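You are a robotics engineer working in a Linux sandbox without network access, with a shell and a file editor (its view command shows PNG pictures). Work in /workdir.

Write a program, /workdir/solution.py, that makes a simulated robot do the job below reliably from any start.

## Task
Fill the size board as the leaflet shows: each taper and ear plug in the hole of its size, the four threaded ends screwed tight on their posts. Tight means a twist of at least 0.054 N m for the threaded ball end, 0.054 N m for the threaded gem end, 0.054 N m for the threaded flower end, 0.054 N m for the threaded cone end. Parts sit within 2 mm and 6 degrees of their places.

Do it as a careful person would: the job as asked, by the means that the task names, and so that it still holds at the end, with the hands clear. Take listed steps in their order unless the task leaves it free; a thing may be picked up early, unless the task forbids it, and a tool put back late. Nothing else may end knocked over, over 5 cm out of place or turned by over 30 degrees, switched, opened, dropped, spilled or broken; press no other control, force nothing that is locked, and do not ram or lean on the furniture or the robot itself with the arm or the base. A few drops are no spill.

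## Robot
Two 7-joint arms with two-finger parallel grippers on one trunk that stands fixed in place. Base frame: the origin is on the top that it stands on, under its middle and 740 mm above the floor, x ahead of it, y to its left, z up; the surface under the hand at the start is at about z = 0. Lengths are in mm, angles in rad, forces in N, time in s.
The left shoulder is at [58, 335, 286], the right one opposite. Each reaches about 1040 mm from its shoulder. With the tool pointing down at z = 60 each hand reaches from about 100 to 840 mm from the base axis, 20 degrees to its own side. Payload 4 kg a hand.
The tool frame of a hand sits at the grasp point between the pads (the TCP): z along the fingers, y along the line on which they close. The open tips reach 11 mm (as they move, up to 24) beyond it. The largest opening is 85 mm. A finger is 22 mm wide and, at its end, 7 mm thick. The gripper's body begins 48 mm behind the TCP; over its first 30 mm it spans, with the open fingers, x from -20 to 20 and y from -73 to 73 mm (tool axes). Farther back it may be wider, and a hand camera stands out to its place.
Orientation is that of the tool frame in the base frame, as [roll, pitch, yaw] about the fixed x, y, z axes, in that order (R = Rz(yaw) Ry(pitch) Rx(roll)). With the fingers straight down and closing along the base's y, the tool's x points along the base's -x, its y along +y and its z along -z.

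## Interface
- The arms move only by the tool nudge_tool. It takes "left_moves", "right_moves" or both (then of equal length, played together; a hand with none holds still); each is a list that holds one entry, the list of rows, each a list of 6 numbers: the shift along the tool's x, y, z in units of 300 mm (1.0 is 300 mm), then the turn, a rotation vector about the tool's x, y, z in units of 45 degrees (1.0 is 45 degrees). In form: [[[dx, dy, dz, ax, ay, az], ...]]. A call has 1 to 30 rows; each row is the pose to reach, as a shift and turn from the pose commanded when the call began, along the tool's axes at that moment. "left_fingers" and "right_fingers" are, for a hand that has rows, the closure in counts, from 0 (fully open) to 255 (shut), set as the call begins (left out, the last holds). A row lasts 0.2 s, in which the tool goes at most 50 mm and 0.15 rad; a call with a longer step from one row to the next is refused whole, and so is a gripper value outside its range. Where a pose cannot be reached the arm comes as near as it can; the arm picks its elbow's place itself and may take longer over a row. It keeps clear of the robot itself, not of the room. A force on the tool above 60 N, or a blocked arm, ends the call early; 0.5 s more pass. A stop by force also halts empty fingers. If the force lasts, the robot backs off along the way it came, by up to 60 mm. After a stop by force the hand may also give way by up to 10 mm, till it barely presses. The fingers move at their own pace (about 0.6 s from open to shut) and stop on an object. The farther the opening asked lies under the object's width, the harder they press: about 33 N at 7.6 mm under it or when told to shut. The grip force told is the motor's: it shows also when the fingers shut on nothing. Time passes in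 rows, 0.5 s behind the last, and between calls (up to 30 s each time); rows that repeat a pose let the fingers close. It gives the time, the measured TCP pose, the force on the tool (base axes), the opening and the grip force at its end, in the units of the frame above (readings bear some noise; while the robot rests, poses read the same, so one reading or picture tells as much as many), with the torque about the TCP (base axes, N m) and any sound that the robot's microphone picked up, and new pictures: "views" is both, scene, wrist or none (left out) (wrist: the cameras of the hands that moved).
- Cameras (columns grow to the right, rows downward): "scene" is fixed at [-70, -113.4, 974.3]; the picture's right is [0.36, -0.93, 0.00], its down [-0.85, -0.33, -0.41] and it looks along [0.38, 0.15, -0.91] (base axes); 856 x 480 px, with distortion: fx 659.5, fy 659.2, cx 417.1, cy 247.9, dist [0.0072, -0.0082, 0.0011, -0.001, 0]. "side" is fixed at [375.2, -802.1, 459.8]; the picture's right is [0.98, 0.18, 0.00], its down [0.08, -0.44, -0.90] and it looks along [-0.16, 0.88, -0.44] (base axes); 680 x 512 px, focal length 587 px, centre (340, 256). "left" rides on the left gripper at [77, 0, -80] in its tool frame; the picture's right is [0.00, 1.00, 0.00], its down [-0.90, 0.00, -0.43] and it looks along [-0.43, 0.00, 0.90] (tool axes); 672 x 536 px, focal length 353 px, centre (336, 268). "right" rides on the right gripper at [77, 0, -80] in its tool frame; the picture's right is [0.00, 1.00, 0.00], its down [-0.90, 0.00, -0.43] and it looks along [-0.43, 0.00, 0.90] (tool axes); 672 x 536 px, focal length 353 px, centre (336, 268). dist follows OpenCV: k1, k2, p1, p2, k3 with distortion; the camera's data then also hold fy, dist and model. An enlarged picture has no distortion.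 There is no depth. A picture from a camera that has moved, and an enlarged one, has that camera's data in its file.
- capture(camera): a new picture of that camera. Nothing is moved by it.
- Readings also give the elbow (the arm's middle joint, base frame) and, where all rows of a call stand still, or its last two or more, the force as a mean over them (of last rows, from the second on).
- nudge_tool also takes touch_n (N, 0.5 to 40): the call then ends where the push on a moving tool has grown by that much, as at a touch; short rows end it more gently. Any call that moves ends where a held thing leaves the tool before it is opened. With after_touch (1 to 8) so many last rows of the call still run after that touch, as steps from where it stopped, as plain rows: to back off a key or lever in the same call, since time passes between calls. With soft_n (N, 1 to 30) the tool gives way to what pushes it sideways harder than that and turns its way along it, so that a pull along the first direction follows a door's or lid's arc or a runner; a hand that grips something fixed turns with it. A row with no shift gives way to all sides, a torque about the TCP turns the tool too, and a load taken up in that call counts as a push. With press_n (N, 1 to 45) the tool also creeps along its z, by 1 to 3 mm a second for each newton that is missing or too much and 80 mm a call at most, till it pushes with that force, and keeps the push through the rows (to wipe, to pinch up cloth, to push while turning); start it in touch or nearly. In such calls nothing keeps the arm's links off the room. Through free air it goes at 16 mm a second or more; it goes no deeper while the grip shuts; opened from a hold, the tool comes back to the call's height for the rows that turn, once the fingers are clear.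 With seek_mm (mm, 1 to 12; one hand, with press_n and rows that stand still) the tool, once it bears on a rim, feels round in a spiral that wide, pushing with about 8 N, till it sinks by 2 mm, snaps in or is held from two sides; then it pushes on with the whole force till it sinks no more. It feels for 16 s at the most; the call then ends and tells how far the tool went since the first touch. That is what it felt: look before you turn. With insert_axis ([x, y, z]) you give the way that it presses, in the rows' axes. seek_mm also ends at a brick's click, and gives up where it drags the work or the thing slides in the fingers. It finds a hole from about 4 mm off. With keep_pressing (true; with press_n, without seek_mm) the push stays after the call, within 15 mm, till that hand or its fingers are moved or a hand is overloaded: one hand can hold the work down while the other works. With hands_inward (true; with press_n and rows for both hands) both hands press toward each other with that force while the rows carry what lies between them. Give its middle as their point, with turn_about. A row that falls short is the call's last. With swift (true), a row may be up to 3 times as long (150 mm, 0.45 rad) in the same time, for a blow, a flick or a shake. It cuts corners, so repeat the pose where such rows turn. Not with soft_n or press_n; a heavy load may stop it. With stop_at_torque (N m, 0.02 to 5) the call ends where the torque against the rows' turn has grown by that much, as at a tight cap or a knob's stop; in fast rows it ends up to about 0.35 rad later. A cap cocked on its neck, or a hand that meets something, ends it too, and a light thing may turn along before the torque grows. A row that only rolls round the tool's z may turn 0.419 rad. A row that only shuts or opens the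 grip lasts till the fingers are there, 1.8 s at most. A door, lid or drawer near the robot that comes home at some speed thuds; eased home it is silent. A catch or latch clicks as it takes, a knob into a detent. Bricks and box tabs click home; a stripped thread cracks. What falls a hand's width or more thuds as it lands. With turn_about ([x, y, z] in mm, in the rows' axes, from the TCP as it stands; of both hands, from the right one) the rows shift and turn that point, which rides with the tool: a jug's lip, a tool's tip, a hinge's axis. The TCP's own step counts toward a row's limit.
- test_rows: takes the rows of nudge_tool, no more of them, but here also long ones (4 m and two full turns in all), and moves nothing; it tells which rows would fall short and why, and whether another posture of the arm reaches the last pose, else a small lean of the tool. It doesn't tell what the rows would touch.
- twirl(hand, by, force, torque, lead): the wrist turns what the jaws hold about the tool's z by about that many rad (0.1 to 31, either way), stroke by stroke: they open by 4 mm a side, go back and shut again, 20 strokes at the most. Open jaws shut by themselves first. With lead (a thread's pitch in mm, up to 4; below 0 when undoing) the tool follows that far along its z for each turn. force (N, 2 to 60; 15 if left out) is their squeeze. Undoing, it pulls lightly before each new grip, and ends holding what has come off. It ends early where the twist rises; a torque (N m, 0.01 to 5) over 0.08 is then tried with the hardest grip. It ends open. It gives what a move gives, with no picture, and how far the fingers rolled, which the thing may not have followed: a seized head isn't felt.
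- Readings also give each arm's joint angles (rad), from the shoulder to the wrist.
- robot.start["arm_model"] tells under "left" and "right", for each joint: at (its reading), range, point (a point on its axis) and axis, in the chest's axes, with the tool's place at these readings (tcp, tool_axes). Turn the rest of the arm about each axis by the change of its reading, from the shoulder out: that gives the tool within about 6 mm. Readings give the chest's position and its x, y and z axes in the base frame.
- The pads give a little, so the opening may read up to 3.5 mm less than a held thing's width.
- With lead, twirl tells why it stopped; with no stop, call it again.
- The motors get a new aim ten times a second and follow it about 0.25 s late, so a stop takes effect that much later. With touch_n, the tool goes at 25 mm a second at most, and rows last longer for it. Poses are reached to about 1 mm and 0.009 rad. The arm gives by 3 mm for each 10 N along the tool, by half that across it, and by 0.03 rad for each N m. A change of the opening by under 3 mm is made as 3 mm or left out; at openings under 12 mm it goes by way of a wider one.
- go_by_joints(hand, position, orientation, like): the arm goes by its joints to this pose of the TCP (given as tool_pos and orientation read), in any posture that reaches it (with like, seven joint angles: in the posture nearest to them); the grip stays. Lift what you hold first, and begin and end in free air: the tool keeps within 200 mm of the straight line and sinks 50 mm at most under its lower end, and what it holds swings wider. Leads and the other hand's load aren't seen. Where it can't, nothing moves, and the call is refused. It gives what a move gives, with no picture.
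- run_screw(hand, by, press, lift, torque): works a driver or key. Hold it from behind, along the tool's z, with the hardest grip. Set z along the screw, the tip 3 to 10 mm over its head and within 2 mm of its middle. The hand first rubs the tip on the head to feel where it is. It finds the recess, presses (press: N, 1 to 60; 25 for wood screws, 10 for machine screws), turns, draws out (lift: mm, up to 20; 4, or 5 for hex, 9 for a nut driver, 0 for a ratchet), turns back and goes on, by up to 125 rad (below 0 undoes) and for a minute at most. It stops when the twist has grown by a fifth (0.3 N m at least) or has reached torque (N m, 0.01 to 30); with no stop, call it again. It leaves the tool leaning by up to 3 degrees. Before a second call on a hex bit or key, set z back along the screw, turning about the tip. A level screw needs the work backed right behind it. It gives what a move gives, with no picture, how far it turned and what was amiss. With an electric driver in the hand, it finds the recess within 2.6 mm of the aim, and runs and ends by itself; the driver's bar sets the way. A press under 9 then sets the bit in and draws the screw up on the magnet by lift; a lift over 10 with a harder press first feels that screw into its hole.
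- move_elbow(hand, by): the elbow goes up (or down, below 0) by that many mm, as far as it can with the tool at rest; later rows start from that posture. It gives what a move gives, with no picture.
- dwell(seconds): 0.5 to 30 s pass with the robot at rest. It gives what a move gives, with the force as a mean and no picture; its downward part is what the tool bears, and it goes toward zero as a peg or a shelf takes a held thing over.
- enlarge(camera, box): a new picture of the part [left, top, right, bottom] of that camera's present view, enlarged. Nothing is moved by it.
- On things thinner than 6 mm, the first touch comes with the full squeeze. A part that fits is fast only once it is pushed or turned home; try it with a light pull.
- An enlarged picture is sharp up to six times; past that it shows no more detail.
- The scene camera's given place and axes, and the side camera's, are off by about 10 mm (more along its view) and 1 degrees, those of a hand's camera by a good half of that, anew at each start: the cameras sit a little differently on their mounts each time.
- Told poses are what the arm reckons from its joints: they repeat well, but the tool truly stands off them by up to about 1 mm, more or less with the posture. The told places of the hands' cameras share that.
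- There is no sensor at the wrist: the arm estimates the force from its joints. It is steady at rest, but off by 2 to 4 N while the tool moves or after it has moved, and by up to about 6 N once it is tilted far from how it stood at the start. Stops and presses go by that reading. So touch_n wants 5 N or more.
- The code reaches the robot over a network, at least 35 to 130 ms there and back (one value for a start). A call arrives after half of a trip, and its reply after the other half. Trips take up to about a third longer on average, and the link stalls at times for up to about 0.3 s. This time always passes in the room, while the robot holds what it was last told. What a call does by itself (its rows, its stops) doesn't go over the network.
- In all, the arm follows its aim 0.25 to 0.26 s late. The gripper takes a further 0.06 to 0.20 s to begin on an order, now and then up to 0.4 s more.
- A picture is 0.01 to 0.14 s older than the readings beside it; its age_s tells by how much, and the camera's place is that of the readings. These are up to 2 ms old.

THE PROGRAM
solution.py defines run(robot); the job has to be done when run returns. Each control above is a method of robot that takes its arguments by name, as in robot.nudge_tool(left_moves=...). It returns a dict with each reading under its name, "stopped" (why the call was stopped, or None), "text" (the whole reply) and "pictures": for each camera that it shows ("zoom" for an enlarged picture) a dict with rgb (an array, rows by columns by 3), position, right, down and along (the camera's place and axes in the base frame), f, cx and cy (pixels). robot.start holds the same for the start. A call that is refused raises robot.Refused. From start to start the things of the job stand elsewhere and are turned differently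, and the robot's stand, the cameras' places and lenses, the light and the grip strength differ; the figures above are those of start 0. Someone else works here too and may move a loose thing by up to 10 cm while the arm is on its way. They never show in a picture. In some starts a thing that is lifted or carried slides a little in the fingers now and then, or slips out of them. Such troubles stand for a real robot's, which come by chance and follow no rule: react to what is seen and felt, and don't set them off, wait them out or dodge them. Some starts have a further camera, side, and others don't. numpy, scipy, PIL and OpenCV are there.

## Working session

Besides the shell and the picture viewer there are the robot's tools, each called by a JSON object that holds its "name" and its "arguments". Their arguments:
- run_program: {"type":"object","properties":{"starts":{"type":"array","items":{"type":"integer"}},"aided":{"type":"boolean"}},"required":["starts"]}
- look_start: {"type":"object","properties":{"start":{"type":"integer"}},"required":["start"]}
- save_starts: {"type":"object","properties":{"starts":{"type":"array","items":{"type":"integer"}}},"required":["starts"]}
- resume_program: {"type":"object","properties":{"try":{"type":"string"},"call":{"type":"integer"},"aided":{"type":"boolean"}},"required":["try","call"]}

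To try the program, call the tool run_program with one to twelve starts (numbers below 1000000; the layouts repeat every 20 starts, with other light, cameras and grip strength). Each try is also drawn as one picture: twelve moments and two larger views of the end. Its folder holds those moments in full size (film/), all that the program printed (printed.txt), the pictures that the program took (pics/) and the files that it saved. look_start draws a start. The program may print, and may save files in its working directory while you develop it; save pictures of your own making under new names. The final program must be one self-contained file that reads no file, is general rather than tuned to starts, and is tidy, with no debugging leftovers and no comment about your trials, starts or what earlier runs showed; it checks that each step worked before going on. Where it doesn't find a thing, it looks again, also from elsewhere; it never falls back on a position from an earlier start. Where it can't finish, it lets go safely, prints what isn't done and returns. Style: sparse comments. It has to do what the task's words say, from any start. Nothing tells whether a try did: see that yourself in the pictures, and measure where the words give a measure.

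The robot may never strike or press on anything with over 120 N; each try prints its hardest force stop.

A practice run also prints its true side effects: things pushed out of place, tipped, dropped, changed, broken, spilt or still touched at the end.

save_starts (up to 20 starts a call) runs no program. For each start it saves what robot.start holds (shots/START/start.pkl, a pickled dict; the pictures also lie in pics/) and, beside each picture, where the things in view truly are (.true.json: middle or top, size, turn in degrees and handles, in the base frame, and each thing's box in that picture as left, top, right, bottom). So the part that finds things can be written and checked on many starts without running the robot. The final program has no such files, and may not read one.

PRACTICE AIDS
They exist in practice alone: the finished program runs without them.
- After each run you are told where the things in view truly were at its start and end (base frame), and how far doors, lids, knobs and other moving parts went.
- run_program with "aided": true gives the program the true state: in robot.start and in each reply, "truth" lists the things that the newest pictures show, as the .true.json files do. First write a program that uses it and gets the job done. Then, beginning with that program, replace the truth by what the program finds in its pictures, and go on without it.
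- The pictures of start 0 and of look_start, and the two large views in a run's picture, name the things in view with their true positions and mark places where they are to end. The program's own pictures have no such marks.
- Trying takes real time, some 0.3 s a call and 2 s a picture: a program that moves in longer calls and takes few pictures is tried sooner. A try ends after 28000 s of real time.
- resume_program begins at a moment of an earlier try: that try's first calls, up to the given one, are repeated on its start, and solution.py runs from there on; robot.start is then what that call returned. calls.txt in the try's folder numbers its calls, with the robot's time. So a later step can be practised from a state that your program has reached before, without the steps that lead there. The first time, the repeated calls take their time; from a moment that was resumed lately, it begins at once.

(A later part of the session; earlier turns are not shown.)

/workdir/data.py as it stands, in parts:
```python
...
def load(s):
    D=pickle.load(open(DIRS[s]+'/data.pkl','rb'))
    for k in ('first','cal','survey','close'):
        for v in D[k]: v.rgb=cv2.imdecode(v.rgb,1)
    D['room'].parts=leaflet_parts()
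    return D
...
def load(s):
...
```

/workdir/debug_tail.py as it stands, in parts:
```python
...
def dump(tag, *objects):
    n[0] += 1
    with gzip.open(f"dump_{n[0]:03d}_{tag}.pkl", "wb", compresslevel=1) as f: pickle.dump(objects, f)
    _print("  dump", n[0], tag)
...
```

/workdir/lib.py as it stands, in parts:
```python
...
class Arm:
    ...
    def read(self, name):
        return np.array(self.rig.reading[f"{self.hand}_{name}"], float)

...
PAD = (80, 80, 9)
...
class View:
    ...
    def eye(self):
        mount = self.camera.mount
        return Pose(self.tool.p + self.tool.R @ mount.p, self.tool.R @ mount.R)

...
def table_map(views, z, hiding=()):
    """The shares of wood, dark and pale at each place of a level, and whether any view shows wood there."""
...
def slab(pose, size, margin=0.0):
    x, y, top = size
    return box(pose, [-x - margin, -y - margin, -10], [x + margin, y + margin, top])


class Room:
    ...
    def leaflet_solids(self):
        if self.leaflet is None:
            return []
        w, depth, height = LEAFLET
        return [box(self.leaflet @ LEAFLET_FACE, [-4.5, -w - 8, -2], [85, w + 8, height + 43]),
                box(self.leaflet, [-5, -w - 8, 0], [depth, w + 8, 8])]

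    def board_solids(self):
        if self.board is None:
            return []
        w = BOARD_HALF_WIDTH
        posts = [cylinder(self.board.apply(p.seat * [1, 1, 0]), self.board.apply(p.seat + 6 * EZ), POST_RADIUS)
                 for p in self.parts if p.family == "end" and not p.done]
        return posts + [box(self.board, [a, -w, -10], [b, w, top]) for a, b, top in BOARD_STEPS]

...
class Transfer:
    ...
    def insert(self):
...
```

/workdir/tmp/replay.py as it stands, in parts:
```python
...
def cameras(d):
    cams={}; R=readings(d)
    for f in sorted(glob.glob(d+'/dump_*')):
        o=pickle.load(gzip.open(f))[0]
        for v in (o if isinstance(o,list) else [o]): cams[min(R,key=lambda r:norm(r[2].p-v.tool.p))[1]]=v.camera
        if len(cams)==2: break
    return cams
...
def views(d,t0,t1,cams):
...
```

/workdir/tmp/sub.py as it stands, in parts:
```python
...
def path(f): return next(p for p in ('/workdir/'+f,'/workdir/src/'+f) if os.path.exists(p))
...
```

```bash
cd /workdir && cat src/70_plan.py src/80_scout.py
```

```text
# ---------------------------------------------------------------- choosing a grasp and where to put the part

YAWS = turn(EZ, np.arange(0, 360, 15) * DEG)
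HOVER = 100.0
LONGEST_DROP = 4.0  # where the fingertips meet the table first, the part is let go this far above it at most
GOALS = {"board": 0, "standing": 10, "lying": 20, "aside": 28}  # how a part is put down, and the price of that

# hold: the tool in the part's frame; pitch: the part's tilt when it is put down; back: the length of the approach;
# width: the part's between the fingers.
Grasp = namedtuple("Grasp", "price goal hold pitch back width")
Move = namedtuple("Move", "cost arm q pose")
Plan = namedtuple("Plan", "cost grasp opening pick put")


def release_width(grasp):
    return min(grasp.width + (9 if grasp.goal == "board" else 18), WIDEST)


def hold_pose(part, angle, tips):
    """The tool, turned from the part's axis by angle about its y, with the middle of the fingertips at tips."""
    frame = turn(EY, angle) @ DOWN
    return Pose(tips - tip_reach(2 * part.radius) * frame[..., 2], frame)


def pad_depth(points, width):
    """How far inside the pads' outline points of the tool frame lie."""
    behind = tip_reach(width) - points[..., 2]
    return np.min([PAD_HALF_WIDTH - np.abs(points[..., 0]), behind, 25 - behind], 0)


def grip_price(depth):
    return np.where(depth > 1.8, 0.8 * np.maximum(4.5 - depth, 0) - 0.02 * depth, np.inf)


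def slope_price(slope):
    return np.where(slope < 56 * DEG, 0.01 * slope / DEG + 0.06 * np.maximum(slope / DEG - 35, 0), np.inf)


def square_grasps(part):
    """Ways to hold the part in the plane of its axis, each with what it can be put down as."""
    pitch, sunk = (part.tilt, 0) if part.tilt > 25 * DEG else (0, part.sunk)
    low, high = part.waist if part.tilt < 140 * DEG else (1, part.pieces[0][-1, 0] - 3)
    angle, x, z = (a.ravel() for a in np.meshgrid(np.arange(-55, 56, 5) * DEG - pitch, np.arange(-12, 13, 1.5),
                                                  np.arange(low - 16, high + 10)))
    angle, x, z = np.r_[0, angle], np.r_[0, x], np.r_[max(part.tips, sunk + 1.5), z]
    holds, width = hold_pose(part, angle, np.c_[x, 0 * x, z]), 2 * part.radius
    depth = pad_depth(holds.inverse().apply(np.outer(np.linspace(low, high, 9), EZ)), width).max(1)
    inside = tip_reach(width) - holds.inverse().apply(part.cloud[::24])[..., 2].min(1)
    corners = holds.apply([[side * PAD_HALF_WIDTH, 0, tip_reach(width)] for side in (1, -1)])

    def strain(pitch, least, price):
        """What speaks against the part being on the ground at this pitch, as the fingertips come close to it."""
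        gap = (corners @ turn(EY, pitch)[2]).min(-1) + part.sag(pitch)
        return np.where(gap > least, price * np.maximum(1.5 - gap, 0), np.inf) + slope_price(np.arccos(np.cos(angle + pitch)))

    grip = np.where(inside < 62, grip_price(depth), np.inf) + strain(pitch, sunk + 0.4, 0.8)
    spacing = max(part.height / 9, 3.5) if pitch else 6
    found = [(0, "board", 0, 0)] * bool(pitch == 0 and depth[0] > 1.8)
    safe = min(0.63 * np.arctan(part.profile[0, 1] / (0.48 * part.height)), 21 * DEG)
    leans = np.linspace(-safe, safe, 7)  # let go at such a lean, it drops on to its foot
    for goal, puts, extras in (("standing", leans, 0.05 * np.abs(leans) / DEG),
                               ("lying", part.rests[1] * np.array([1, -1]), [0, 0])):
        prices = np.array([grip + strain(put, -LONGEST_DROP, 0.45) + extra for put, extra in zip(puts, extras)])
        price, kept = prices.min(0), {}
        for k in np.argsort(price)[:np.isfinite(price).sum()]:
            others = kept.setdefault(angle[k], [])
            if len(others) < (5 if pitch else 3) and all(norm(holds.p[k] - p) > spacing for p in others):
                others.append(holds.p[k])
                found.append((price[k], goal, k, puts[prices[:, k].argmin()]))
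    return [Grasp(price, goal, holds.pick(k), put, inside[k] + 25, width) for price, goal, k, put in found]


def rough_grasps(part, rng, scatter):
    """Ways to take a part by its ends, askew or wherever there is room, only to get it out of a tight spot."""
    lying, is_long = part.resting(np.zeros(3), part.tilt, 0), part.family == "taper"
    buried = max(part.floor - (part.pose.p[2] - lying.p[2]), 0)  # it may lean in a hole
    cloud = lying.apply(part.cloud)
    cloud = cloud[cloud[:, 2] >= min(buried, cloud[:, 2].max() - 1)]
    middle = 0.5 + 0.6 * buried / part.height * np.sign(lying.axis[2])
    aims = [(yaw, middle) for yaw in ([90, 90] if is_long else range(0, 180, 15) if part.lies else [90])]
    aims += [(0, share) for share in np.arange(0.05, 0.9, 0.1) if is_long]
    for (aim, share), slope, offset in itertools.product(aims, (0, 20, -20, 40, -40), (0, 4, -4, 8, -8)):
        yaw, slope, roll, offset = [aim, slope, 0, offset] + scatter * rng.uniform(-1, 1, 4) * [8, 15, 12, 2]
        frame, point = turn(EZ, yaw * DEG) @ turn(EY, slope * DEG) @ turn(EX, roll * DEG) @ DOWN, share * part.height * EZ
        across = (cloud - lying.apply(point)) @ frame[:, 1]
        width, side = np.ptp(across), across.min() + np.ptp(across) / 2
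        if is_long and aim == 0:
            width, side = 2 * np.interp(max(point[2] - 15, 1), *part.profile.T), 0
        tips = lying.apply(point) + frame @ [offset, side, 5]
        lowest = buried + 1.5 + np.abs(frame[2, :2]) @ [PAD_HALF_WIDTH, width / 2 + 10]
        tips += frame[:, 2] * max(lowest - tips[2], 0) / frame[2, 2]
        hold = lying.inverse() @ Pose(tips - tip_reach(width) * frame[:, 2], frame)
        price = grip_price(pad_depth(hold.inverse().apply(point), width)) + slope_price(abs(slope) * DEG)
        if np.isfinite(price):
            price += 2 * abs(np.sin(2 * yaw * DEG)) + 4 * abs(share - 0.4)
            yield Grasp(float(price), "aside", hold, part.tilt, 50, width)


def grasps(part, effort):
    """Ways to take the part, cheapest first. A kind that has failed is dearer; after many tries they are varied."""
    rng = np.random.default_rng([part.tries, effort])
    found = square_grasps(part) + (list(rough_grasps(part, rng, min(effort, 1))) if part.tilt > 25 * DEG else [])
    failed = [goal for goal, _ in part.failures]
    whims = rng.uniform(0, max(part.tries - 3, 0), len(found))
    return sorted((g._replace(price=g.price + GOALS[g.goal] + 4 * failed.count(g.goal) + whim * (g.goal != "board"))
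                   for g, whim in zip(found, whims)), key=lambda g: g.price)


def yielding(solid, part, slack):
    """The solid, less as much of its margin as the part is seen to lie in, or lies within slack of."""
    if part.pose is None or part.sunk > 2:
        return solid
    depth = np.clip(slack - clearance([solid], part.pose.apply(part.cloud)).min(), 0, 9)
    return solid._replace(half=solid.half - [depth, depth, 0])


def way_gap(arm, poses, shifts, spheres, solids, floor):
    """The hand's least gap to what stands above the floor, in these poses moved by shifts; below 0 if it hits the floor."""
    centres = poses.apply(spheres[:, :3])
    higher = [s for s in solids if s.pose.p[2] + np.abs(s.pose.R[2]) @ s.half > floor + 1]
    way = Pose(poses.p + np.array([np.broadcast_to(shift, poses.p.shape) for shift in shifts]), poses.R)
    gap = arm.hand_gap(way, higher, spheres, 15).min(0)
    return np.where((centres[..., 2] - spheres[:, 3]).min(-1) > floor - 0.3, gap, -1.0)


def gap_price(gap):
    return np.where(gap > 0.3, 0.25 * np.maximum(6 - gap, 0) + 0.05 * (15 - gap), np.inf)


def sight_gap(eyes, target, solids):
    """How clear of the solids the lines of sight to a target run, up to 15 mm."""
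    lines = target + np.linspace(0.15, 1, 14)[:, None] * (eyes - target)[:, None]
    return clearance(solids, lines, 0, 15).min(1)


def cheapest(arm, poses, price, solids, then=()):
    """The best move to one of these poses, from which the arm can go on to the poses in then."""
    order = np.argsort(price)[:90]
    q, cost = arm.postures(poses.pick(order), solids, arm.q, [later.pick(order) for later in then])
    best = np.argmin(cost + price[order])
    return Move(cost[best] + price[order[best]], arm, q[best], poses.pick(order[best]))


class Planner:
    """Plans the next transfer of a part: to its seat if it can be, else to a free spot from which it is easier."""

    def __init__(self, room, arms, part):
        self.room, self.arms, self.part = room, arms, part
        self.solids = {arm: self.obstacles(arm, 0) for arm in arms}
        upright = Grasp(0, "board", hold_pose(part, 0, part.tips * EZ), 0, 0, 2 * part.radius)
        self.finishers = [arm for arm in arms if np.isfinite(self.to_board(arm, upright).cost)]
        self.spots, self.spot_prices = self.free_spots(arms[0].pose.p if part.pose is None else part.centre)

    def obstacles(self, arm, slack):
        return [yielding(solid, self.part, slack) for solid in self.room.solids(self.part) + arm.own_solids(arm.other.home.q)]

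    def to_board(self, arm, grasp):
        part, board = self.part, self.room.board
        poses = board @ Pose(np.tile(part.seat, (len(YAWS), 1)), YAWS) @ grasp.hold
        shifts, spheres = np.outer([0, 8, 20, 40, 70], EZ), hand_spheres(release_width(grasp))
        price = gap_price(way_gap(arm, poses, shifts, spheres, self.solids[arm], part.seat[2]))
        price += 0.1 * (15 - sight_gap(arm.eyes(poses) + 20 * EZ, board.apply(part.seat + 15 * EZ), self.room.part_solids(part)))
        if part.colour == BLACK:
            price += 1.5 * (1 + YAWS[:, 0, 0])  # seen against the table, not against the board's black front
        return cheapest(arm, poses.shifted((HOVER - part.seat[2]) * EZ), price, self.solids[arm], [poses])

    def free_spots(self, near):
        """The best places on the bare table from which the part could go on to the board, with their prices."""
        room, arms = self.room, self.finishers or self.arms
        x, y = (a.ravel() for a in np.meshgrid(np.arange(130, 520, 30.0), np.arange(-480, 480, 30.0)))
        spots, solids = np.c_[x, y, 0 * x], self.solids[arms[0]][1:] + [arms[0].chain.column]
        gap, headroom = clearance(solids, spots + 3 * EZ, 0, 110), clearance(solids, spots + 200 * EZ, 0, 240)
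        awkward = np.min([np.abs(norm(spots[:, :2] - arm.chain.shoulder[:2]) - 460) for arm in arms], 0)
        price = ((110 - gap) / 30 + (240 - headroom) / 50 + np.maximum(awkward - 100, 0) / 25
                 + np.maximum(room.right + 200 - y, 0) / 50 + np.abs(norm(spots - near) - 100) / 300)
        price[(gap < 40) | (awkward > 190) | ~room.wood[map_cell(spots.T)]] = np.inf
        best = np.argsort(price)[:50]
        return spots[best], price[best]

    def wrist_price(self, arm, wrists):
        """What speaks against the wrist having to be at these places."""
        stretch = np.abs(norm(wrists[:, :2] - arm.chain.shoulder[:2]) - 470)
        return stretch / 200 + np.maximum(stretch - 120, 0) / 30 + (130 - clearance(self.solids[arm], wrists, 0, 130)) / 30

    def to_table(self, arm, grasp):
        spots, price = (np.repeat(a, len(YAWS[::2]), 0) for a in (self.spots, self.spot_prices))
        frames = np.resize(YAWS[::2], (len(spots), 3, 3)) @ turn(EY, grasp.pitch)
        hand = hand_spheres(grasp.width)
        rise = max(self.part.sag(grasp.pitch), (hand[:, 3] - grasp.hold.apply(hand[:, :3]) @ turn(EY, grasp.pitch)[2]).max())
        poses = Pose(spots + rise * EZ, frames) @ grasp.hold
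        price = price + self.wrist_price(arm, poses.p - 300 * poses.axis)
        if grasp.goal != "standing":  # to stand it up, a hand has to lean over its head
            wrists = spots + 200 * (frames[..., 2] * [1, 1, 0] + 1.1 * EZ)
            price += np.min([self.wrist_price(next_arm, wrists) for next_arm in self.finishers or self.arms], 0)
        best = np.argsort(price)[:120]
        poses, away = poses.pick(best), -grasp.back * poses.axis[best]
        gap = way_gap(arm, poses, [0, away / 2, away, 30 * EZ], hand_spheres(release_width(grasp)), self.solids[arm], 0)
        return cheapest(arm, poses.shifted(30 * EZ), price[best] + gap_price(gap), self.solids[arm], [poses, poses.shifted(away)])

    def put(self, arm, grasp):
        return self.to_board(arm, grasp) if grasp.goal == "board" else self.to_table(arm, grasp)

    def picks(self, grasp, opening):
        """The best moves to where the approach to this grasp begins, for each arm and side of the camera."""
        part = self.part
        heading = np.arctan2(part.pose.axis[1], part.pose.axis[0])
        frames = turn(EZ, heading) @ turn(EY, part.tilt) @ (YAWS[:1] if part.lies else YAWS)
        for flip in (0, np.pi) if part.lies or grasp.goal != "board" else (0,):
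            held = grasp._replace(hold=grasp.hold @ flat_pose(0, 0, flip))
            poses = Pose(np.tile(part.pose.p, (len(frames), 1)), frames) @ held.hold
            away = -grasp.back * poses.axis
            shifts = [away * share for share in (0, 0.12, 0.3, 0.6, 1)] + [(part.sunk + 10) * EZ]
            tried = sum(6 * np.exp(-norm((poses.R - frame).reshape(-1, 9)) / 0.8) for _, frame in part.failures)
            for arm in self.finishers if grasp.goal == "board" else self.arms:
                price = gap_price(way_gap(arm, poses, shifts, hand_spheres(opening), self.solids[arm], part.floor))
                if np.isfinite(price).any():
                    starts = poses.shifted(away)
                    price += tried + 0.5 * np.maximum(10 - sight_gap(arm.eyes(starts), part.centre, self.solids[arm][1:]), 0)
                    pick = cheapest(arm, starts, price, self.solids[arm], [poses])
                    yield Plan(grasp.price + pick.cost + 8 / (opening - grasp.width), held, opening, pick, None)

    def plans(self, effort):
        plans = []
        for grasp in grasps(self.part, effort):
            bound = min([plan.cost for plan in plans], default=np.inf)
            if grasp.price > bound - 2 - len(plans):
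                break
            margins = (5,) if effort else (14, 7)
            options = [plan for margin in margins for plan in self.picks(grasp, min(grasp.width + margin, WIDEST))]
            for plan in sorted((plan for plan in options if plan.cost < bound), key=lambda plan: plan.cost):
                put = self.put(plan.pick.arm, plan.grasp)
                if np.isfinite(put.cost):
                    plans.append(plan._replace(cost=plan.cost + put.cost, put=put))
                    break
        return plans

    def plan(self):
        """The best plan; where there is none, it tries more grasps and goes closer to what the part lies against."""
        for effort in range(10):
            self.solids = {arm: self.obstacles(arm, effort // 2) for arm in self.arms}
            plans = self.plans(effort)
            if plans:
                return min(plans, key=lambda plan: plan.cost)
        self.part.tries += 1
        raise Setback(f"no grasp gets at the {self.part.name}")
# ---------------------------------------------------------------- looking round

def tool_frames(yaws, pitches, rolls=(0,)):
    yaw, pitch, roll = (a.ravel() * DEG for a in np.meshgrid(yaws, pitches, rolls))
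    return turn(EZ, yaw) @ turn(EY, pitch) @ turn(EX, roll) @ DOWN


MOST_KNOCKS, MOST_SECONDS = 4, 10000
GAZE_FRAMES = tool_frames(np.arange(0, 360, 22.5), (-35, -20, -5, 10, 25, 40), (0, 25, -25))


def side_of(arm):
    return np.sign(arm.chain.shoulder[1])


class Scout:
    """Moves the hands through free air and finds things with their cameras."""

    def __init__(self, robot):
        self.rig = Rig(robot)
        self.arms = list(self.rig.arms.values())
        self.room = Room(self.arms)
        self.overviews, self.surveys = [], 0

    def obstacles(self, arm):
        """What an arm has to keep clear of once the other is parked."""
        return self.room.solids() + arm.own_solids(arm.other.home and arm.other.home.q)

    def best_move(self, arm, poses, price, solids=None):
        solids = solids or self.obstacles(arm)
        spheres = np.vstack([hand_spheres(arm.width), arm.load])
        return cheapest(arm, poses, np.where(arm.hand_gap(poses, solids, spheres, 20) < 12, np.inf, price), solids)

    def go(self, move):
        if not np.isfinite(move.cost):
            raise Setback("no arm gets there")
        if move is not move.arm.home:
            self.park(move.arm.other)
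        move.arm.travel(move.q, move.pose, self.room.solids())

    def park(self, arm):
        if arm.home and np.abs(arm.q - arm.home.q).max() > 0.3:
            self.go(arm.home)

    def standby(self, arm, sideways, keen, ahead):
        """A high place for the hand, as far out to its side as there is room, up to so many mm."""
        y, yaw = (a.ravel() for a in np.meshgrid(np.arange(sideways, 150, -30.0), (0, 25 * DEG, -25 * DEG)))
        poses = Pose(side_of(arm) * np.outer(y, EY) + [ahead, 0, 400], turn(EZ, yaw) @ DOWN)
        return self.best_move(arm, poses, keen * (sideways - y) / 30 + 0.4 * np.abs(yaw), self.room.solids() + MAST)

    def gaze(self, arm, target, distance, slant=15, shun=(), bearing=None):
        """The best move that shows the target from this far, if it can be from none of the places in shun."""
        ray = GAZE_FRAMES @ arm.camera.mount.R @ unit(np.array([0, -0.1, 1]))
        eyes = target - distance * ray
        poses = Pose(eyes - GAZE_FRAMES @ arm.camera.mount.p, GAZE_FRAMES)
        price = np.abs(np.arccos(-ray[:, 2]) / DEG - slant) / 25 + np.abs(GAZE_FRAMES[:, 2, 1])
        for eye in shun:
            price += np.maximum(45 - np.arccos(np.clip(ray @ unit(target - eye), -1, 1)) / DEG, 0) / 10
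        if bearing is not None:
            price += 2 * (1 + GAZE_FRAMES[:, :, 0] @ turn(EZ, bearing * DEG)[:, 0])
        screens = [s for s in self.obstacles(arm)[1:] + [arm.chain.column] if norm(s.pose.p - target) > 25]
        return self.best_move(arm, poses, price + 0.4 * (15 - sight_gap(eyes, target, screens)))

    def show(self, target, distance, arms=None, **wishes):
        """Brings a hand camera to look at the target; gives its arm."""
        if self.rig.knocks >= MOST_KNOCKS:
            raise Halt("the arms keep meeting things that aren't seen")
        if self.rig.reading["clock"] > MOST_SECONDS:
            raise Halt("the job takes too long")
        moves = [self.gaze(arm, target, distance, **wishes) for arm in arms or self.arms]
        for move in sorted(moves, key=lambda m: m.cost - side_of(m.arm) * target[1] / 100):
            with contextlib.suppress(Setback):
                self.go(move)
                return move.arm
        raise Setback("no camera gets a view")

    def find_room(self):
        """Finds the walls and the leaflet from above, each time from another place."""
        ahead = (310, 350, 270, 390)[len(self.overviews) // 2]
        for arm in self.arms:
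            self.go(self.standby(arm, 250, 0.1, ahead))
        for arm in self.arms:
            self.overviews.append(arm.look())
            self.overviews[-1].learn_wood()
        self.room.map_walls(self.overviews)
        for arm in self.arms:
            arm.home = self.standby(arm, 500, 0.3, 310)

    def find_board(self, arms=None):
        """Looks for the board where it was last, then along the table. Gives a view with the board in its middle."""
        room = self.room
        targets = [np.array([x, y, 0.0]) for x in (room.leaflet.p[0] - 150, 180) for y in (0, 220, -220)]
        for target in targets if room.board is None else [room.board.p] + targets:
            with contextlib.suppress(Setback):
                for _ in range(2):
                    view = self.show(target, 420, arms, slant=10, bearing=180).look()
                    room.map_board(view)
                    if norm((room.board.p - target) * [2, 1, 0]) < 140:
                        return view
                    target = room.board.p
        raise Setback("the board isn't found")

    def calibrate(self, arm):
        """Finds how the camera sits on the hand, from views of the board."""
        room, camera, views = self.room, arm.camera, [self.find_board([arm])]
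        for bearing in np.arange(0, 360, 90) + 20 * camera.calibrations:
            views.append(self.show(room.board.p, 250, [arm], slant=30, bearing=bearing).look())
        camera.calibrations += 1
        sights = [BoardSight(view, room.pending(), []) for view in views]
        board, share = fit_board(sights, room.board, 40, [camera])
        print("calibration", round(share, 2), (arm.camera.told.inverse() @ arm.camera.mount).p.round(1), board.p.round(1), (board.p - room.board.p).round()) #D
        if share < 0.6 or norm(camera.mount.p - camera.told.p) > 35:
            camera.mount = camera.told
            raise Setback("the views of the board disagree")
        camera.white = np.median(np.vstack([sight.white(board) for sight in sights]), 0)
        room.move_board(board)

    def review_board(self, arms=None):
        """Finds the board anew. If it shows nowhere clearly, it is taken to stand as before."""
        before = self.room.board
        with contextlib.suppress(Setback):
            if self.sight_board(self.find_board(arms), 15):
                return
        self.room.move_board(before)

    def sight_board(self, view, slack, hiding=()):
        """Measures the board anew, up to slack mm from where it was. Tells whether it is there."""
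        room = self.room
        board, share = fit_board([BoardSight(view, room.pending(), room.part_solids() + list(hiding))], room.board, slack)
        print("  board", round(share, 2), (board.p - room.board.p).round(1)) #D
        if share < 0.7 or norm(board.p - room.board.p) > 2: dump("board", view, room, slack, hiding) #D
        if share > 0.6:
            room.move_board(board)
        return share > 0.6

    def survey(self):
        """Looks over the table and takes stock of the loose parts; each time from other sides, later also farther."""
        room, views, first = self.room, [], self.surveys == 0
        room.ground = TALLEST
        if not first:
            self.review_board()
        rows = np.arange(min(room.left - 130, 420 if first else 600), -620 if first else max(room.right, -900), -180)
        for i, y in enumerate(rows):
            for j, x in list(enumerate((140, 380) if first else (30, 240, 450)))[::(-1) ** i]:
                target = np.array([x, y, 0.0])
                target[0] += 50 * (clearance(MAST + [arm.chain.column for arm in self.arms], target) < 30)
                bearing = 90 + 180 * (i + j) + 70 * self.surveys
                with contextlib.suppress(Setback):
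                    views.append(self.show(target, 330, slant=25, bearing=bearing).look(target, 380))
        self.surveys += 1
        room.map_walls(self.overviews + views)
        room.map_trays(views)
        take_stock(views, room.pending(), room)
        room.ground = 0

    def identify(self, views, part, near):
        """The best sighting of the part near a place, unless another part fits there better; else None."""
        placed = [p for p in self.room.parts if p is not part and p.pose is not None]
        rivals = [p for p in self.room.pending() if p is not part and p.resembles(part)]
        for seen in find_part(views, part, self.room, near):
            if seen.score < CREDIBLE or any(overlap(part, seen.pose, p, p.pose) for p in placed):
                continue
            if seen.score > CERTAIN or not any(s.score > seen.score + 0.05 and overlap(part, seen.pose, rival, s.pose)
                                               for rival in rivals for s in find_part(views, rival, self.room, near)):
                return seen
        return None

    def inspect(self, part):
        """Measures how a loose part rests, from two sides, or three if in doubt. Tells whether it is there."""
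        centre, views, seen = part.centre, [], None
        shun = [centre + 100 * (EZ + s * part.pose.axis) for s in (1, -1)] if abs(part.pose.axis[2]) < 0.7 else []
        while len(views) < 2 or len(views) < 3 and seen is not None and seen.score < CERTAIN:
            arm = self.show(centre, 220, slant=38, shun=shun + [view.eye.p for view in views])
            views.append(arm.look(centre, part.height + 80))
            if len(views) > 1:
                seen = self.identify(views, part, centre)
        if seen is None: dump("inspect", views, part, self.room) #D
        if seen is not None:
            print("  seen", len(views), round(seen.score, 2), seen.pose.apply(part.middle).round(1), round(angle_between(seen.pose.axis, EZ) / DEG), seen.floor) #D
            _, part.pose, part.floor = seen
        return seen is not None
```

```bash
cd /workdir && rm -f DROP && cat tmp/t_rack.py; echo ------; cat tmp/t_rack2.py; echo -----; cat tmp/replay.py; cat src/40_view.py
```

```text
import sys,os; sys.path.insert(0,'tmp')
from replay import *
for d in sorted(sum([glob.glob('runs/'+a) for a in sys.argv[1:]],[])):
    seen=[]
    for f in sorted(glob.glob(d+'/dump_*_board.pkl')+glob.glob(d+'/dump_*_inspect.pkl')):
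        o=pickle.load(gzip.open(f)); room=o[1] if 'board' in f else o[2]
        t=[None if p is None else (*p.p[:2].round().astype(int).tolist(),round(np.degrees(np.arctan2(p.R[1,0],p.R[0,0])))) for p in (room.rack,room.pad)]
        if not seen or any((a is None)!=(b is None) or a and (norm(np.subtract(a,b)[:2])>6) for a,b in zip(t,seen[-1][1])): seen.append((f.split('dump_')[1][:3],t))
    print(d[5:],*[f'{n}:{t}' for n,t in seen])
------
import sys,os; sys.path.insert(0,'tmp')
from replay import *
mt=lib.match_turned; S=[]
def spy(*a): r=mt(*a); S.append(round(r[1],2)); return r
lib.match_turned=spy; ims=[]
for d in sys.argv[1:]:
  cams=cameras(d); room=pickle.load(gzip.open(sorted(glob.glob(d+'/dump_*_board.pkl'))[0]))[1]
  T=[float(l.split()[-1]) for l in open(d+'/trace.txt') if l.startswith('PART')]; T=[0]+T; over=views(d,0,40,cams)[:2]
  print(d)
  for a,b in zip(T,T[1:]):
    if b-a<170: continue
    V=[v for v in views(d,a,b,cams) if 'zoom' in v.file and v.eye.p[2]>260]
    if len(V)<8: continue
    S.clear(); room.map_walls(over+V); room.map_trays(V); print('  ',round(a),room.leaflet.p[:2],room.back,room.left,room.right,room.rack.p[:2],round(np.degrees(np.arctan2(*room.rack.R[1::-1,0]))),room.pad.p[:2],S)
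    if '4070' in d:
        w,dk,pl,_=table_map(V,16,room.leaflet_solids()+room.board_solids()); im=(np.dstack([w,pl,dk])*255).astype(np.uint8)[460:580,160:280]; im=cv2.resize(im,None,fx=2.5,fy=2.5)
        c=room.rack.apply([[47,70,0],[47,-70,0],[-47,-70,0],[-47,70,0]])[:,:2]-[MAP_X[160],MAP_Y[460]]; cv2.polylines(im,[c.astype(np.int32)+1],True,(255,255,255)); ims.append(im)
if ims: cv2.imwrite('tmp/o.png',np.hstack(ims)[...,::-1])
-----
"""Views rebuilt from a run's pictures; cameras and room from its dumps."""
import sys,glob,json,gzip,pickle,re; sys.path.insert(0,'/workdir')
from data import *
import lib
lib.dump=lambda *a: None
def undump(d,n): return pickle.load(gzip.open(glob.glob(f'{d}/dump_{n:03d}_*')[0]))
def cameras(d):
    cams={}; R=readings(d)
    for f in sorted(glob.glob(d+'/dump_*')):
        o=pickle.load(gzip.open(f))[0]
        for v in (o if isinstance(o,list) else [o]): cams[min(R,key=lambda r:norm(r[2].p-v.tool.p))[1]]=v.camera
        if len(cams)==2: break
    return cams
def readings(d):
    out=[]; hand={}
    for l in open(d+'/log.txt'):
        m=re.match(r'([\d.]+) (\w+) (left|right) \{.*?\} \[(.*?)\] \[(.*?)\] F .* w ([\d.]+)',l)
        if m: out.append((float(m[1]),m[3],Pose(np.array(m[4].split(','),float),Rotation.from_euler('xyz',np.array(m[5].split(','),float)).as_matrix()),float(m[6])))
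    return out
def views(d,t0,t1,cams):
    calls=[l.split() for l in open(d+'/calls.txt')]; R=readings(d)
    ts=[float(c[1]) for c in calls if c[3] in('capture','enlarge')]
    fs=sorted(glob.glob(d+'/pics/*.png'),key=lambda f:int(f.split('/')[-1].split('_')[0]))[-len(ts):]
    V=[]
    for f,t in zip(fs,ts):
        if not t0<=t<=t1: continue
        J=json.load(open(f[:-3]+'json')); _,hand,tool,w=[r for r in R if r[0]<=t+0.05 and ('zoom' in f or r[1] in f[-10:])][-1]
        v=View.__new__(View); v.tool=tool; v.file=f; v.hand=hand
        v.camera=cams[hand] if isinstance(cams,dict) else min(cams,key=lambda c:norm((tool@c.told).R[:,2]-J['along']))
        v.rgb=cv2.imread(f)[...,::-1].copy(); v.f=J['f']; v.centre=np.array([J['cx'],J['cy']])-0.5; v.size=np.array(v.rgb.shape[1::-1])
        v.level=float(np.percentile(v.rgb.max(-1),70))/255
        v.shown=~v.covered(MAST+[cylinder([58,s*335,0],[58,s*335,330],48) for s in (1,-1)]+finger_solids(tool,w)); V.append(v)
    return V
def json_views(d):
    """All views of a run without a log: tool poses from the told cameras; calibrated from the run's own pictures."""
    fs=sorted(glob.glob(d+'/pics/*.png'),key=lambda f:int(f.split('/')[-1].split('_')[0]))
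    told=Pose(np.array([77.,0,-80]),Rotation.from_matrix(np.array([[0,1,0],[-.9,0,-.43],[-.43,0,.9]]).T).as_matrix())
    cams={}
    for h in HANDS:
        c=cams[h]=Camera.__new__(Camera); c.told=c.mount=told; c.wood=c.white=None
    V={}
    for f in fs:
        n,kind=f.split('/')[-1][:-4].split('_')
        if n=='000': continue
        J=json.load(open(f[:-3]+'json')); v=View.__new__(View); v.file=f; v.camera=cams.get(kind)
        v.tool=Pose(np.array(J['position']),Rotation.from_matrix(np.array([J['right'],J['down'],J['along']]).T).as_matrix())@told.inverse()
        v.f=J['f']; v.centre=np.array([J['cx'],J['cy']])-0.5; V[int(n)]=v
    def ready(v,camera=None,w=85):
        v=copy.copy(v); v.camera=camera or v.camera
        v.rgb=cv2.imread(v.file)[...,::-1].copy(); v.size=np.array(v.rgb.shape[1::-1]); v.level=float(np.percentile(v.rgb.max(-1),70))/255
        v.shown=~v.covered(MAST+[cylinder([58,s*335,0],[58,s*335,330],48) for s in (1,-1)]+finger_solids(v.tool,w)); return v
    first=[ready(v) for v in list(V.values())[:12]]
    for v in first[:2]: v.learn_wood()
    room=Room.__new__(Room); room.parts=leaflet_parts(); room.ground=0; room.board=room.rack=room.pad=None
    room.map_walls(first[:2]); room.map_board(first[:2])
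    for W in (first[2:7],first[7:12]):
        S=[BoardSight(v,room.pending(),[]) for v in W]; room.board,q=fit_board(S,room.board,18,[W[0].camera]); W[0].camera.white=np.median(np.vstack([s.white(room.board) for s in S]),0)
    return V,ready,cams,room
# ---------------------------------------------------------------- pictures

class Camera:
    """A hand camera: where it sits on the tool, and how it shows wood and white."""

    def __init__(self, picture, tool):
        axes = np.stack([picture["right"], picture["down"], picture["along"]], 1)
        self.told = tool.inverse() @ Pose(np.array(picture["position"]), Rotation.from_matrix(axes).as_matrix())
        self.mount, self.calibrations = self.told, 0
        self.f, self.centre = picture["f"], np.array([picture["cx"], picture["cy"]])
        self.wood = self.white = None

    def box_around(self, point, field):
        """The part of the picture that spans so many mm at a point of the tool frame."""
        x, y, z = self.mount.inverse().apply(point)
        half = np.clip(field / 2 * self.f / z, self.centre[1] / 6, self.centre[1]) * self.centre / self.centre[1]
        middle = np.clip(self.centre + self.f * np.array([x, y]) / z, half, 2 * self.centre - half)
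        return np.r_[middle - half, middle + half].tolist()


def solid_points(solid):
    steps = np.linspace(-1, 1, 9)
    rim = circle(16) if solid.round else np.array([(x, y, 0) for x in steps for y in steps])
    return solid.pose.apply((rim + steps[:, None, None] * EZ).reshape(-1, 3) * solid.half)


def finger_solids(tool, width):
    y, tip = width / 2, tip_reach(width)
    solids = [box(tool, [-21, -75, -100], [21, 75, -46])]
    for side in (1, -1):
        solids += [box(tool, [-12, side * (y - 1), tip + 1], [12, side * (y + 9), tip - 38]),
                   box(tool, [-12, side * y, tip - 6], [12, side * (y + 15), tip - 38]),
                   box(tool, [-18, side * (y - 3), tip - 34], [18, side * (y + 38), -50])]
    return solids


def sample(image, pixels):
    """Interpolates an image with channels at pixels of any shape."""
    where = [pixels[..., 1], pixels[..., 0]]
    return np.stack([map_coordinates(image[..., c], where, order=1, mode="nearest") for c in range(image.shape[2])], -1)


class View:
    """A picture of a hand camera, with the state of the robot when it was taken."""

    def __init__(self, arm, picture):
        self.camera, self.tool = arm.camera, arm.pose
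        self.rgb = np.ascontiguousarray(picture["rgb"][..., :3], np.uint8)
        self.f, self.centre = picture["f"], np.array([picture["cx"], picture["cy"]]) - 0.5
        self.size = np.array(self.rgb.shape[1::-1])
        self.level = float(np.percentile(self.rgb.max(-1), 70)) / 255
        self.shown = ~self.covered(arm.own_solids() + [arm.chain.column] + finger_solids(self.tool, arm.width))

    @property
    def eye(self):
        mount = self.camera.mount
        return Pose(self.tool.p + self.tool.R @ mount.p, self.tool.R @ mount.R)

    def project(self, points, eye=None):
        eye = eye or self.eye
        local = (points - eye.p) @ eye.R
        return self.centre + self.f * local[..., :2] / np.maximum(local[..., 2:], 1.0)

    def scale(self, point):
        """Pixels for each mm at a point."""
        return self.f / max(self.eye.inverse().apply(point)[2], 1.0)

    def ray(self, pixel):
        return self.eye.R @ np.r_[(pixel - self.centre) / self.f, 1]

    def on_level(self, pixel, z):
        ray = self.ray(pixel)
        return self.eye.p + ray * (z - self.eye.p[2]) / min(ray[2], -1e-3)

    def within(self, pixels, mask=None):
        inside = np.all((pixels >= 1) & (pixels <= self.size - 2), -1)
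        if mask is None:
            return inside
        x, y = np.moveaxis(np.clip(np.rint(pixels), 0, self.size - 1).astype(int), -1, 0)
        return inside & mask[y, x]

    def covered(self, solids):
        mask, to_eye = np.zeros(self.rgb.shape[:2], np.uint8), self.eye.inverse()
        for solid in solids:
            points = solid_points(solid)
            points = points[to_eye.apply(points)[:, 2] > 8]
            if len(points) > 2:
                cv2.fillConvexPoly(mask, cv2.convexHull(np.clip(self.project(points), -2e4, 2e4).astype(np.int32)), 1)
        return mask > 0

    def clear(self, solids):
        """Where neither the robot nor these solids hide the view."""
        return self.shown & ~self.covered(solids)

    def patch(self, point, field, scale):
        """The square of so many mm round a point, as a view with so many pixels for each mm."""
        view, zoom, side = copy.copy(self), scale / self.scale(point), int(field * scale)
        shift = side / 2 - zoom * self.project(point)
        source = self.rgb if zoom > 0.8 else cv2.GaussianBlur(self.rgb, (0, 0), 0.4 / zoom)
        warp = np.c_[zoom * np.eye(2), shift]
        view.rgb = cv2.warpAffine(source, warp, (side, side), flags=cv2.INTER_CUBIC, borderMode=cv2.BORDER_REPLICATE)
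        view.f, view.centre, view.size = zoom * self.f, zoom * self.centre + shift, np.array([side, side])
        view.shown = cv2.warpAffine(self.shown.astype(np.uint8), warp, (side, side)) > 0
        return view

    def likeness(self, colour):
        """How much each pixel looks like the colour, from 0 to 1."""
        balanced = (self.smooth(0.8) / (255 * self.camera.white)).astype(np.float32)
        hue, saturation, value = np.moveaxis(cv2.cvtColor(balanced, cv2.COLOR_RGB2HSV), -1, 0)
        if colour == BLACK:  # as against the board's dark blue
            blueness = (2 * balanced[..., 2] - balanced[..., 0]) / self.level
            return np.clip(np.minimum((0.42 - value / self.level) / 0.17, (0.17 - blueness) / 0.08), 0, 1)
        away = np.abs((hue - colour.hue + 180) % 360 - 180) / colour.spread
        bright = np.clip(value / self.level / 0.1 - 1, 0, 1)
        if 15 < colour.hue < 50:  # as against wood in shadow
            bright = np.clip(saturation * value / self.level / 0.16 - 1.5, 0, 1)
        return bright * np.clip(3 * (1.15 - away), 0, 1) * np.clip(0.5 + (saturation - colour.saturation) / 0.16, 0, 1)

    def smooth(self, sigma):
        return cv2.GaussianBlur(self.rgb.astype(np.float32), (0, 0), sigma)

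    def tint(self):
        """Log red and log blue over green, and log green."""
        logs = np.log(self.smooth(1.2) + 4)
        return logs[..., [0, 2]] - logs[..., 1:2], logs[..., 1]

    def learn_wood(self):
        tint, light = self.tint()
        warm = self.shown & (tint[..., 0] - tint[..., 1] > 0.28) & (light > 4.2)
        self.camera.wood = np.median(tint[warm], 0)

    def surfaces(self):
        """Channels that tell wood, dark and pale surfaces apart."""
        tint, light = self.tint()
        wood = norm((tint - self.camera.wood) / [0.1, 0.13]) < 1
        level = np.median(light[wood]) if wood.any() else np.median(light)
        dark = light < level - 0.75
        return np.stack([wood & ~dark, dark, ~wood & ~dark], -1).astype(np.float32)


def edge_offsets(image, pixels, normals, reach, rising=False):
    """How far along each normal the strongest edge lies, and its strength; rising asks for dark to bright."""
    span = np.max(reach, initial=1) + 1
    steps = np.linspace(-span, span, int(4 * span) + 1)
    profile = sample(image, pixels[:, None] + steps[:, None] * normals[:, None])
    change = profile[:, 4:] - profile[:, :-4]
    strength = change.mean(-1) if rising else norm(change)
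    peak = (strength * (1 - 0.3 * (steps[2:-2] / np.reshape(reach, (-1, 1))) ** 2)).argmax(1)
    best = strength[np.arange(len(peak)), peak]
    near = np.abs(np.arange(strength.shape[1]) - peak[:, None]) <= 4
    weights = np.maximum(strength - 0.6 * best[:, None], 0) * near + 1e-9
    return (weights * steps[2:-2]).sum(1) / weights.sum(1), best
```

```bash
cd /workdir && python3 tmp/t_rack.py '032_*' '029_*' '023_*' 2>&1 | cut -c1-260; grep -i -E "rack|start" all_truth.txt | cut -c1-200 | head -50
```

```text
023_start142 014:[(328, 215, -7), (295, -245, -4)]
023_start263
023_start384 011:[(250, 132, 10), (265, -315, 4)]
023_start405
023_start529 014:[(288, 232, 10), (235, -190, -2)]
023_start650 007:[(355, 305, -37), (298, -175, -1)]
023_start771 012:[(238, 165, 17), (258, -355, -19)]
023_start892 006:[(275, 188, 7), (278, -255, 4)]
029_start3002 007:[(328, 215, -7), (295, -242, -4)]
029_start3023 006:[(355, 210, -27), (290, -265, 1)]
029_start3044 002:[(248, 132, 10), (265, -312, 4)]
029_start3065 001:[(250, 340, 36), (302, -175, -4)]
029_start3089 003:[(290, 230, 10), (235, -190, -1)] 006:[(288, 230, 10), (235, -182, 0)] 018:[(290, 230, 9), (235, -190, -1)]
029_start3110 001:[(355, 305, -37), (298, -172, -1)]
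029_start3131 002:[(238, 165, 15), (258, -355, -18)]
029_start3152 004:[(272, 188, 7), (278, -255, 4)]
032_start4001 003:[(395, 188, 0), (290, -315, 1)]
032_start4026 004:[(268, 130, -18), (290, -365, -1)] 012:[(-82, 470, 0), (290, -368, -1)] 013:[(688, 240, -90), (290, -368, -91)] 017:[(260, 135, -14), (290, -368, 1)]
032_start4047 005:[(215, 338, -22), (225, -160, -88)] 010:[(212, 332, -22), (222, -160, -88)] 013:[(218, 342, -22), (225, -160, -88)] 015:[(215, 335, -22), (225, -160, -88)]
032_start4070 007:[(355, 305, -37), (298, -172, -1)] 011:[(362, 318, -36), (298, -172, -1)] 014:[(358, 310, -37), (298, -175, -1)]
032_start4093 010:[(260, 312, 0), (290, -165, -2)]
032_start4114 009:[(292, 215, 0), (290, -265, 1)]
032_start4137 008:[(315, 135, -13), (290, -315, 1)]
032_start4158 003:[(308, 348, 4), (290, -165, 1)]
START 0 [423.7, 179.1, 317.7] [473.8, -266.8, 319.9] [-0.1, 0.0, 285.9] [1.0, -0.0004, 0.0] [ -70.  -113.4  974.3] 659.5 [ 375.2 -802.1  459.8] [58.4, 335.1, 0.0] 352.7 352.7
START 1 [434.4, 149.5, 280.6] [553.9, -384.0, 244.5] [-0.1, -0.1, 285.9] [1.0, -0.0004, 0.0] [-144.2  342.2  809.7] 608.0 [ 360.6 -949.   335.9] [59.8, 335.4, 0.0] 352.7 352.7
START 2 [366.9, 85.4, 336.0] [475.8, -408.3, 256.8] [-0.1, 0.0, 285.7] [1.0, -0.0004, 0.0] [ 162.9 -892.   387.8] 595.8 [ 12.5  16.  969.1] [62.2, 334.9, 0.0] 352.7 352.7
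START 3 [433.6, 153.0, 300.7] [490.3, -234.5, 271.8] [0.0, 0.1, 285.8] [1.0, -0.0004, 0.0] [ 82.5 -63.4 994.2] 659.5 [ 471.  -851.8  434.5] [59.5, 335.4, 0.0] 352.7 352.7
START 4 [543.3, 11.4, 336.9] [553.0, -492.3, 245.7] [-0.1, 0.0, 285.7] [1.0, -0.0004, 0.0] [ 482.8 -947.6  509.3] 610.4 [ -22.6   27.9 1004.9] [62.3, 334.9, 0.0] 352.7 352.7
START 5 [468.6, 275.9, 318.2] [423.3, -178.7, 304.2] [-0.0, 0.1, 285.9] [1.0, -0.0004, 0.0] [  74.1 -839.2  305.7] 638.1 [  11.7   64.5 1035.4] [56.8, 334.4, 0.0] 352.7 352.7
START 6 [537.9, 76.6, 316.8] [456.6, -295.4, 309.0] [-0.0, 0.1, 285.9] [1.0, -0.0004, 0.0] [ 438.  -969.6  378.8] 614.3 [-107.7  -55.5  980.6] [61.4, 335.2, 0.0] 352.7 352.7
START 7 [471.1, 271.7, 283.4] [369.1, -71.9, 347.5] [0.0, -0.1, 285.8] [1.0, -0.0004, 0.0] [ 345.5 -759.2  386.5] 598.2 [ -678.3 -1211.6   572. ] [57.2, 334.6, 0.0] 352.7 352.7
START 8 [422.3, 342.7, 330.7] [450.8, -88.9, 261.9] [0.1, -0.1, 285.8] [1.0, 0.0, 0.0] [ 501.9 -740.4  480.3] 659.5 [-111.8   53.9 1046.1] [64.7, 327.4, 0.0] 352.7 352.7
```

```bash
cd /workdir && python3 - <<'E'
import json,glob
for s in range(20):
    seen={}
    for f in glob.glob(f'shots/{s}/pics/*.true.json')+glob.glob(f'shots/{s}/*.true.json'):
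        J=json.load(open(f))
        L=J if isinstance(J,list) else J.get('things',J)
        for t in L:
            if any(w in t['name'] for w in('rack','pad','mat','holder')): seen[t['name']]=t
    print(s,{k:(v.get('middle') or v.get('top'),v.get('turn')) for k,v in seen.items()})
E
```

```text
0 {}
1 {}
2 {}
3 {}
4 {}
5 {}
6 {}
7 {}
8 {}
9 {}
10 {}
11 {}
12 {}
13 {}
14 {}
15 {}
16 {}
17 {}
18 {}
19 {}
```

```bash
cd /workdir && ls shots/10 shots/10/pics; python3 - <<'E'
import json,glob
f=glob.glob('shots/10/pics/*scene*.true.json')[0]
print(open(f).read()[:2500])
E
sed -n 20,45p all_truth.txt | cut -c1-200
```

```text
shots/10:
pics
start.pkl

shots/10/pics:
000_left.json
000_left.png
000_left.true.json
000_right.json
000_right.png
000_right.true.json
000_scene.json
000_scene.png
000_scene.true.json
000_side.json
000_side.png
000_side.true.json
{"time_s": 0.0, "things": [{"name": "stretching taper", "centre": [350.0, 340.0, 37.0], "size": [12.0, 12.0, 65.0], "yaw": -127.0, "tilt": 0, "foot_top_z": [4.0, 69.0], "box": [220, 181, 234, 204]}, {"name": "stone ear plug", "centre": [419.0, -87.0, 10.0], "size": [14.0, 14.0, 20.0], "yaw": -106.0, "tilt": 0, "foot_top_z": [0.0, 20.0], "box": [475, 216, 484, 227]}, {"name": "stretching taper", "centre": [402.0, 329.0, 38.0], "size": [14.0, 14.0, 68.0], "yaw": -127.0, "tilt": 0, "foot_top_z": [4.0, 72.0], "box": [237, 156, 252, 180]}, {"name": "stone ear plug", "centre": [276.0, -323.0, 10.0], "size": [16.0, 16.0, 20.0], "yaw": 2.0, "tilt": 0, "foot_top_z": [0.0, 20.0], "box": [599, 330, 612, 342]}, {"name": "stretching taper", "centre": [323.0, 304.0, 40.0], "size": [16.0, 16.0, 72.0], "yaw": -127.0, "tilt": 0, "foot_top_z": [4.0, 76.0], "box": [233, 198, 250, 222]}, {"name": "stone ear plug", "centre": [91.0, -150.0, 10.0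], "size": [18.0, 18.0, 20.0], "yaw": 57.0, "tilt": 0, "foot_top_z": [0.0, 20.0], "box": [465, 415, 478, 429]}, {"name": "stretching taper", "centre": [348.0, 257.0, 41.0], "size": [18.0, 18.0, 75.0], "yaw": -127.0, "tilt": 0, "foot_top_z": [4.0, 79.0], "box": [265, 191, 280, 215]}, {"name": "stone ear plug", "centre": [141.0, -38.0, 10.0], "size": [20.0, 20.0, 20.0], "yaw": 119.0, "tilt": 0, "foot_top_z": [0.0, 20.0], "box": [401, 363, 415, 378]}, {"name": "stretching taper", "centre": [199.0, 171.0, 39.0], "size": [20.0, 20.0, 78.0], "yaw": -106.0, "tilt": 0, "foot_top_z": [0.0, 78.0], "box": [282, 286, 300, 310]}, {"name": "stone ear plug", "centre": [425.0, -137.0, 10.0], "size": [22.0, 22.0, 20.0], "yaw": 175.0, "tilt": 0, "foot_top_z": [0.0, 20.0], "box": [502, 218, 516, 233]}, {"name": "threaded ball end", "centre": [76.0, -66.0, 7.0], "size": [15.0, 15.0, 22.0], "yaw": 103.0, "tilt": 88, "foot_top_z": [-2.0, 17.0], "box": [409, 410, 420, 426]}, {"name": "threaded gem end", "centre": [431.0, 10.0, 8.0], "size": [16.0, 16.0, 16.0], "yaw": -42.0, "tilt": 0, "foot_top_z": [0.0, 16.0], "box": [421, 198, 430, 209]}, {"name": "threaded flower end", "centre": [398.0, -213.0, 7.0], "size": [19.0, 18.0, 14.0], "yaw": -136.0, "tilt": 0, "foot_top_z": [0.0, 14.0], "box": [544, 245, 554, 257]}, {"name": "threaded cone end", "centre": [187.0, -110.0, 5.0], "size": [14.0, 14.0, 22.0], "yaw": 62.0, "tilt": 115, "foot_top_z": [-8.0, 19.0], "box": [454, 349, 464, 363]}, {"name": "pompom keyring", "centre": [649.0, -260.0, 309.0], "size": [82.0, 11
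    ear    162 -300 10 | 16 16 20 | 168 0 | 0 20 
    taper  370 166 40 | 16 16 72 | -91 0 | 4 76 
    ear    131 -248 10 | 18 18 20 | -43 0 | 0 20 
    taper  417 142 41 | 18 18 75 | -91 0 | 4 79 
    ear    163 -171 10 | 20 20 20 | -82 0 | 0 20 
    taper  230 241 39 | 20 20 78 | -7 0 | 0 78 
    ear    180 -55 10 | 22 22 20 | -57 0 | 0 20 
    ball   395 -305 7 | 15 15 22 | 30 90 | -3 17 
    gem    410 -236 8 | 16 16 16 | 102 0 | 0 16 
    flower 145 -134 7 | 19 18 14 | -171 0 | 0 14 
    cone   360 -465 6 | 14 14 22 | 176 115 | -6 17 
START 2 [366.9, 85.4, 336.0] [475.8, -408.3, 256.8] [-0.1, 0.0, 285.7] [1.0, -0.0004, 0.0] [ 162.9 -892.   387.8] 595.8 [ 12.5  16.  969.1] [62.2, 334.9, 0.0] 352.7 352.7
    taper  306 239 37 | 12 12 65 | -96 0 | 4 69 HIDDEN
    ear    314 -290 19 | 14 14 20 | 115 0 | 9 29 
    taper  357 256 38 | 14 14 68 | -96 0 | 4 72 
    ear    343 -436 10 | 16 16 20 | -16 0 | 0 20 
    taper  301 195 40 | 16 16 72 | -96 0 | 4 76 
    ear    140 -297 10 | 18 18 20 | 107 0 | 0 20 
    taper  347 167 41 | 18 18 75 | -96 0 | 4 79 
    ear    134 -139 10 | 20 20 20 | 46 0 | 0 20 
    taper  204 149 39 | 20 20 78 | 60 0 | 0 78 
    ear    314 -238 19 | 22 22 20 | -35 0 | 9 29 
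    ball   145 -350 7 | 15 15 22 | -66 88 | -2 17 
    gem    194 -53 8 | 16 16 16 | -165 0 | 0 16 
    flower 152 -94 7 | 19 18 14 | -11 0 | 0 14 
    cone   411 89 6 | 14 14 22 | 165 115 | -6 17 
```

```bash
cd /workdir && cat > tmp/t_rack3.py <<'E'
import sys,os; sys.path.insert(0,'tmp')
from replay import *
out={}
for d in sorted(sum([glob.glob('runs/'+a) for a in sys.argv[1:]],[])):
  fs=sorted(glob.glob(d+'/dump_*_board.pkl'))
  if not fs: continue
  try: cams=cameras(d)
  except Exception as e: print(d,e); continue
  if len(cams)<2: continue
  room=pickle.load(gzip.open(fs[0]))[1]
  T=[float(l.split()[-1]) for l in open(d+'/trace.txt') if l.startswith('PART')]; T=[0]+T
  for n,(a,b) in enumerate(zip(T,T[1:])):
    if b-a<170: continue
    V=[v for v in views(d,a,b,cams) if 'zoom' in v.file and v.eye.p[2]>260]
    if len(V)<8: continue
    hide=room.leaflet_solids()+room.board_solids()
    m=[np.stack(table_map(V,9,hide)[:3],-1).astype(np.float16),np.stack(table_map(V,16,hide+[slab(room.pad,PAD,2)])[:3],-1).astype(np.float16)]
    out[d[5:],n]=(m,room.table,room.pad,room.rack)
    print(d,n,len(V),flush=True)
pickle.dump(out,open('tmp/racks.pkl','wb'))
E
time python3 tmp/t_rack3.py '032_*' '029_*' '023_*' | wc -l
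```

```text
72
real	2m6.763s
user	1m56.873s
sys	0m12.602s
```

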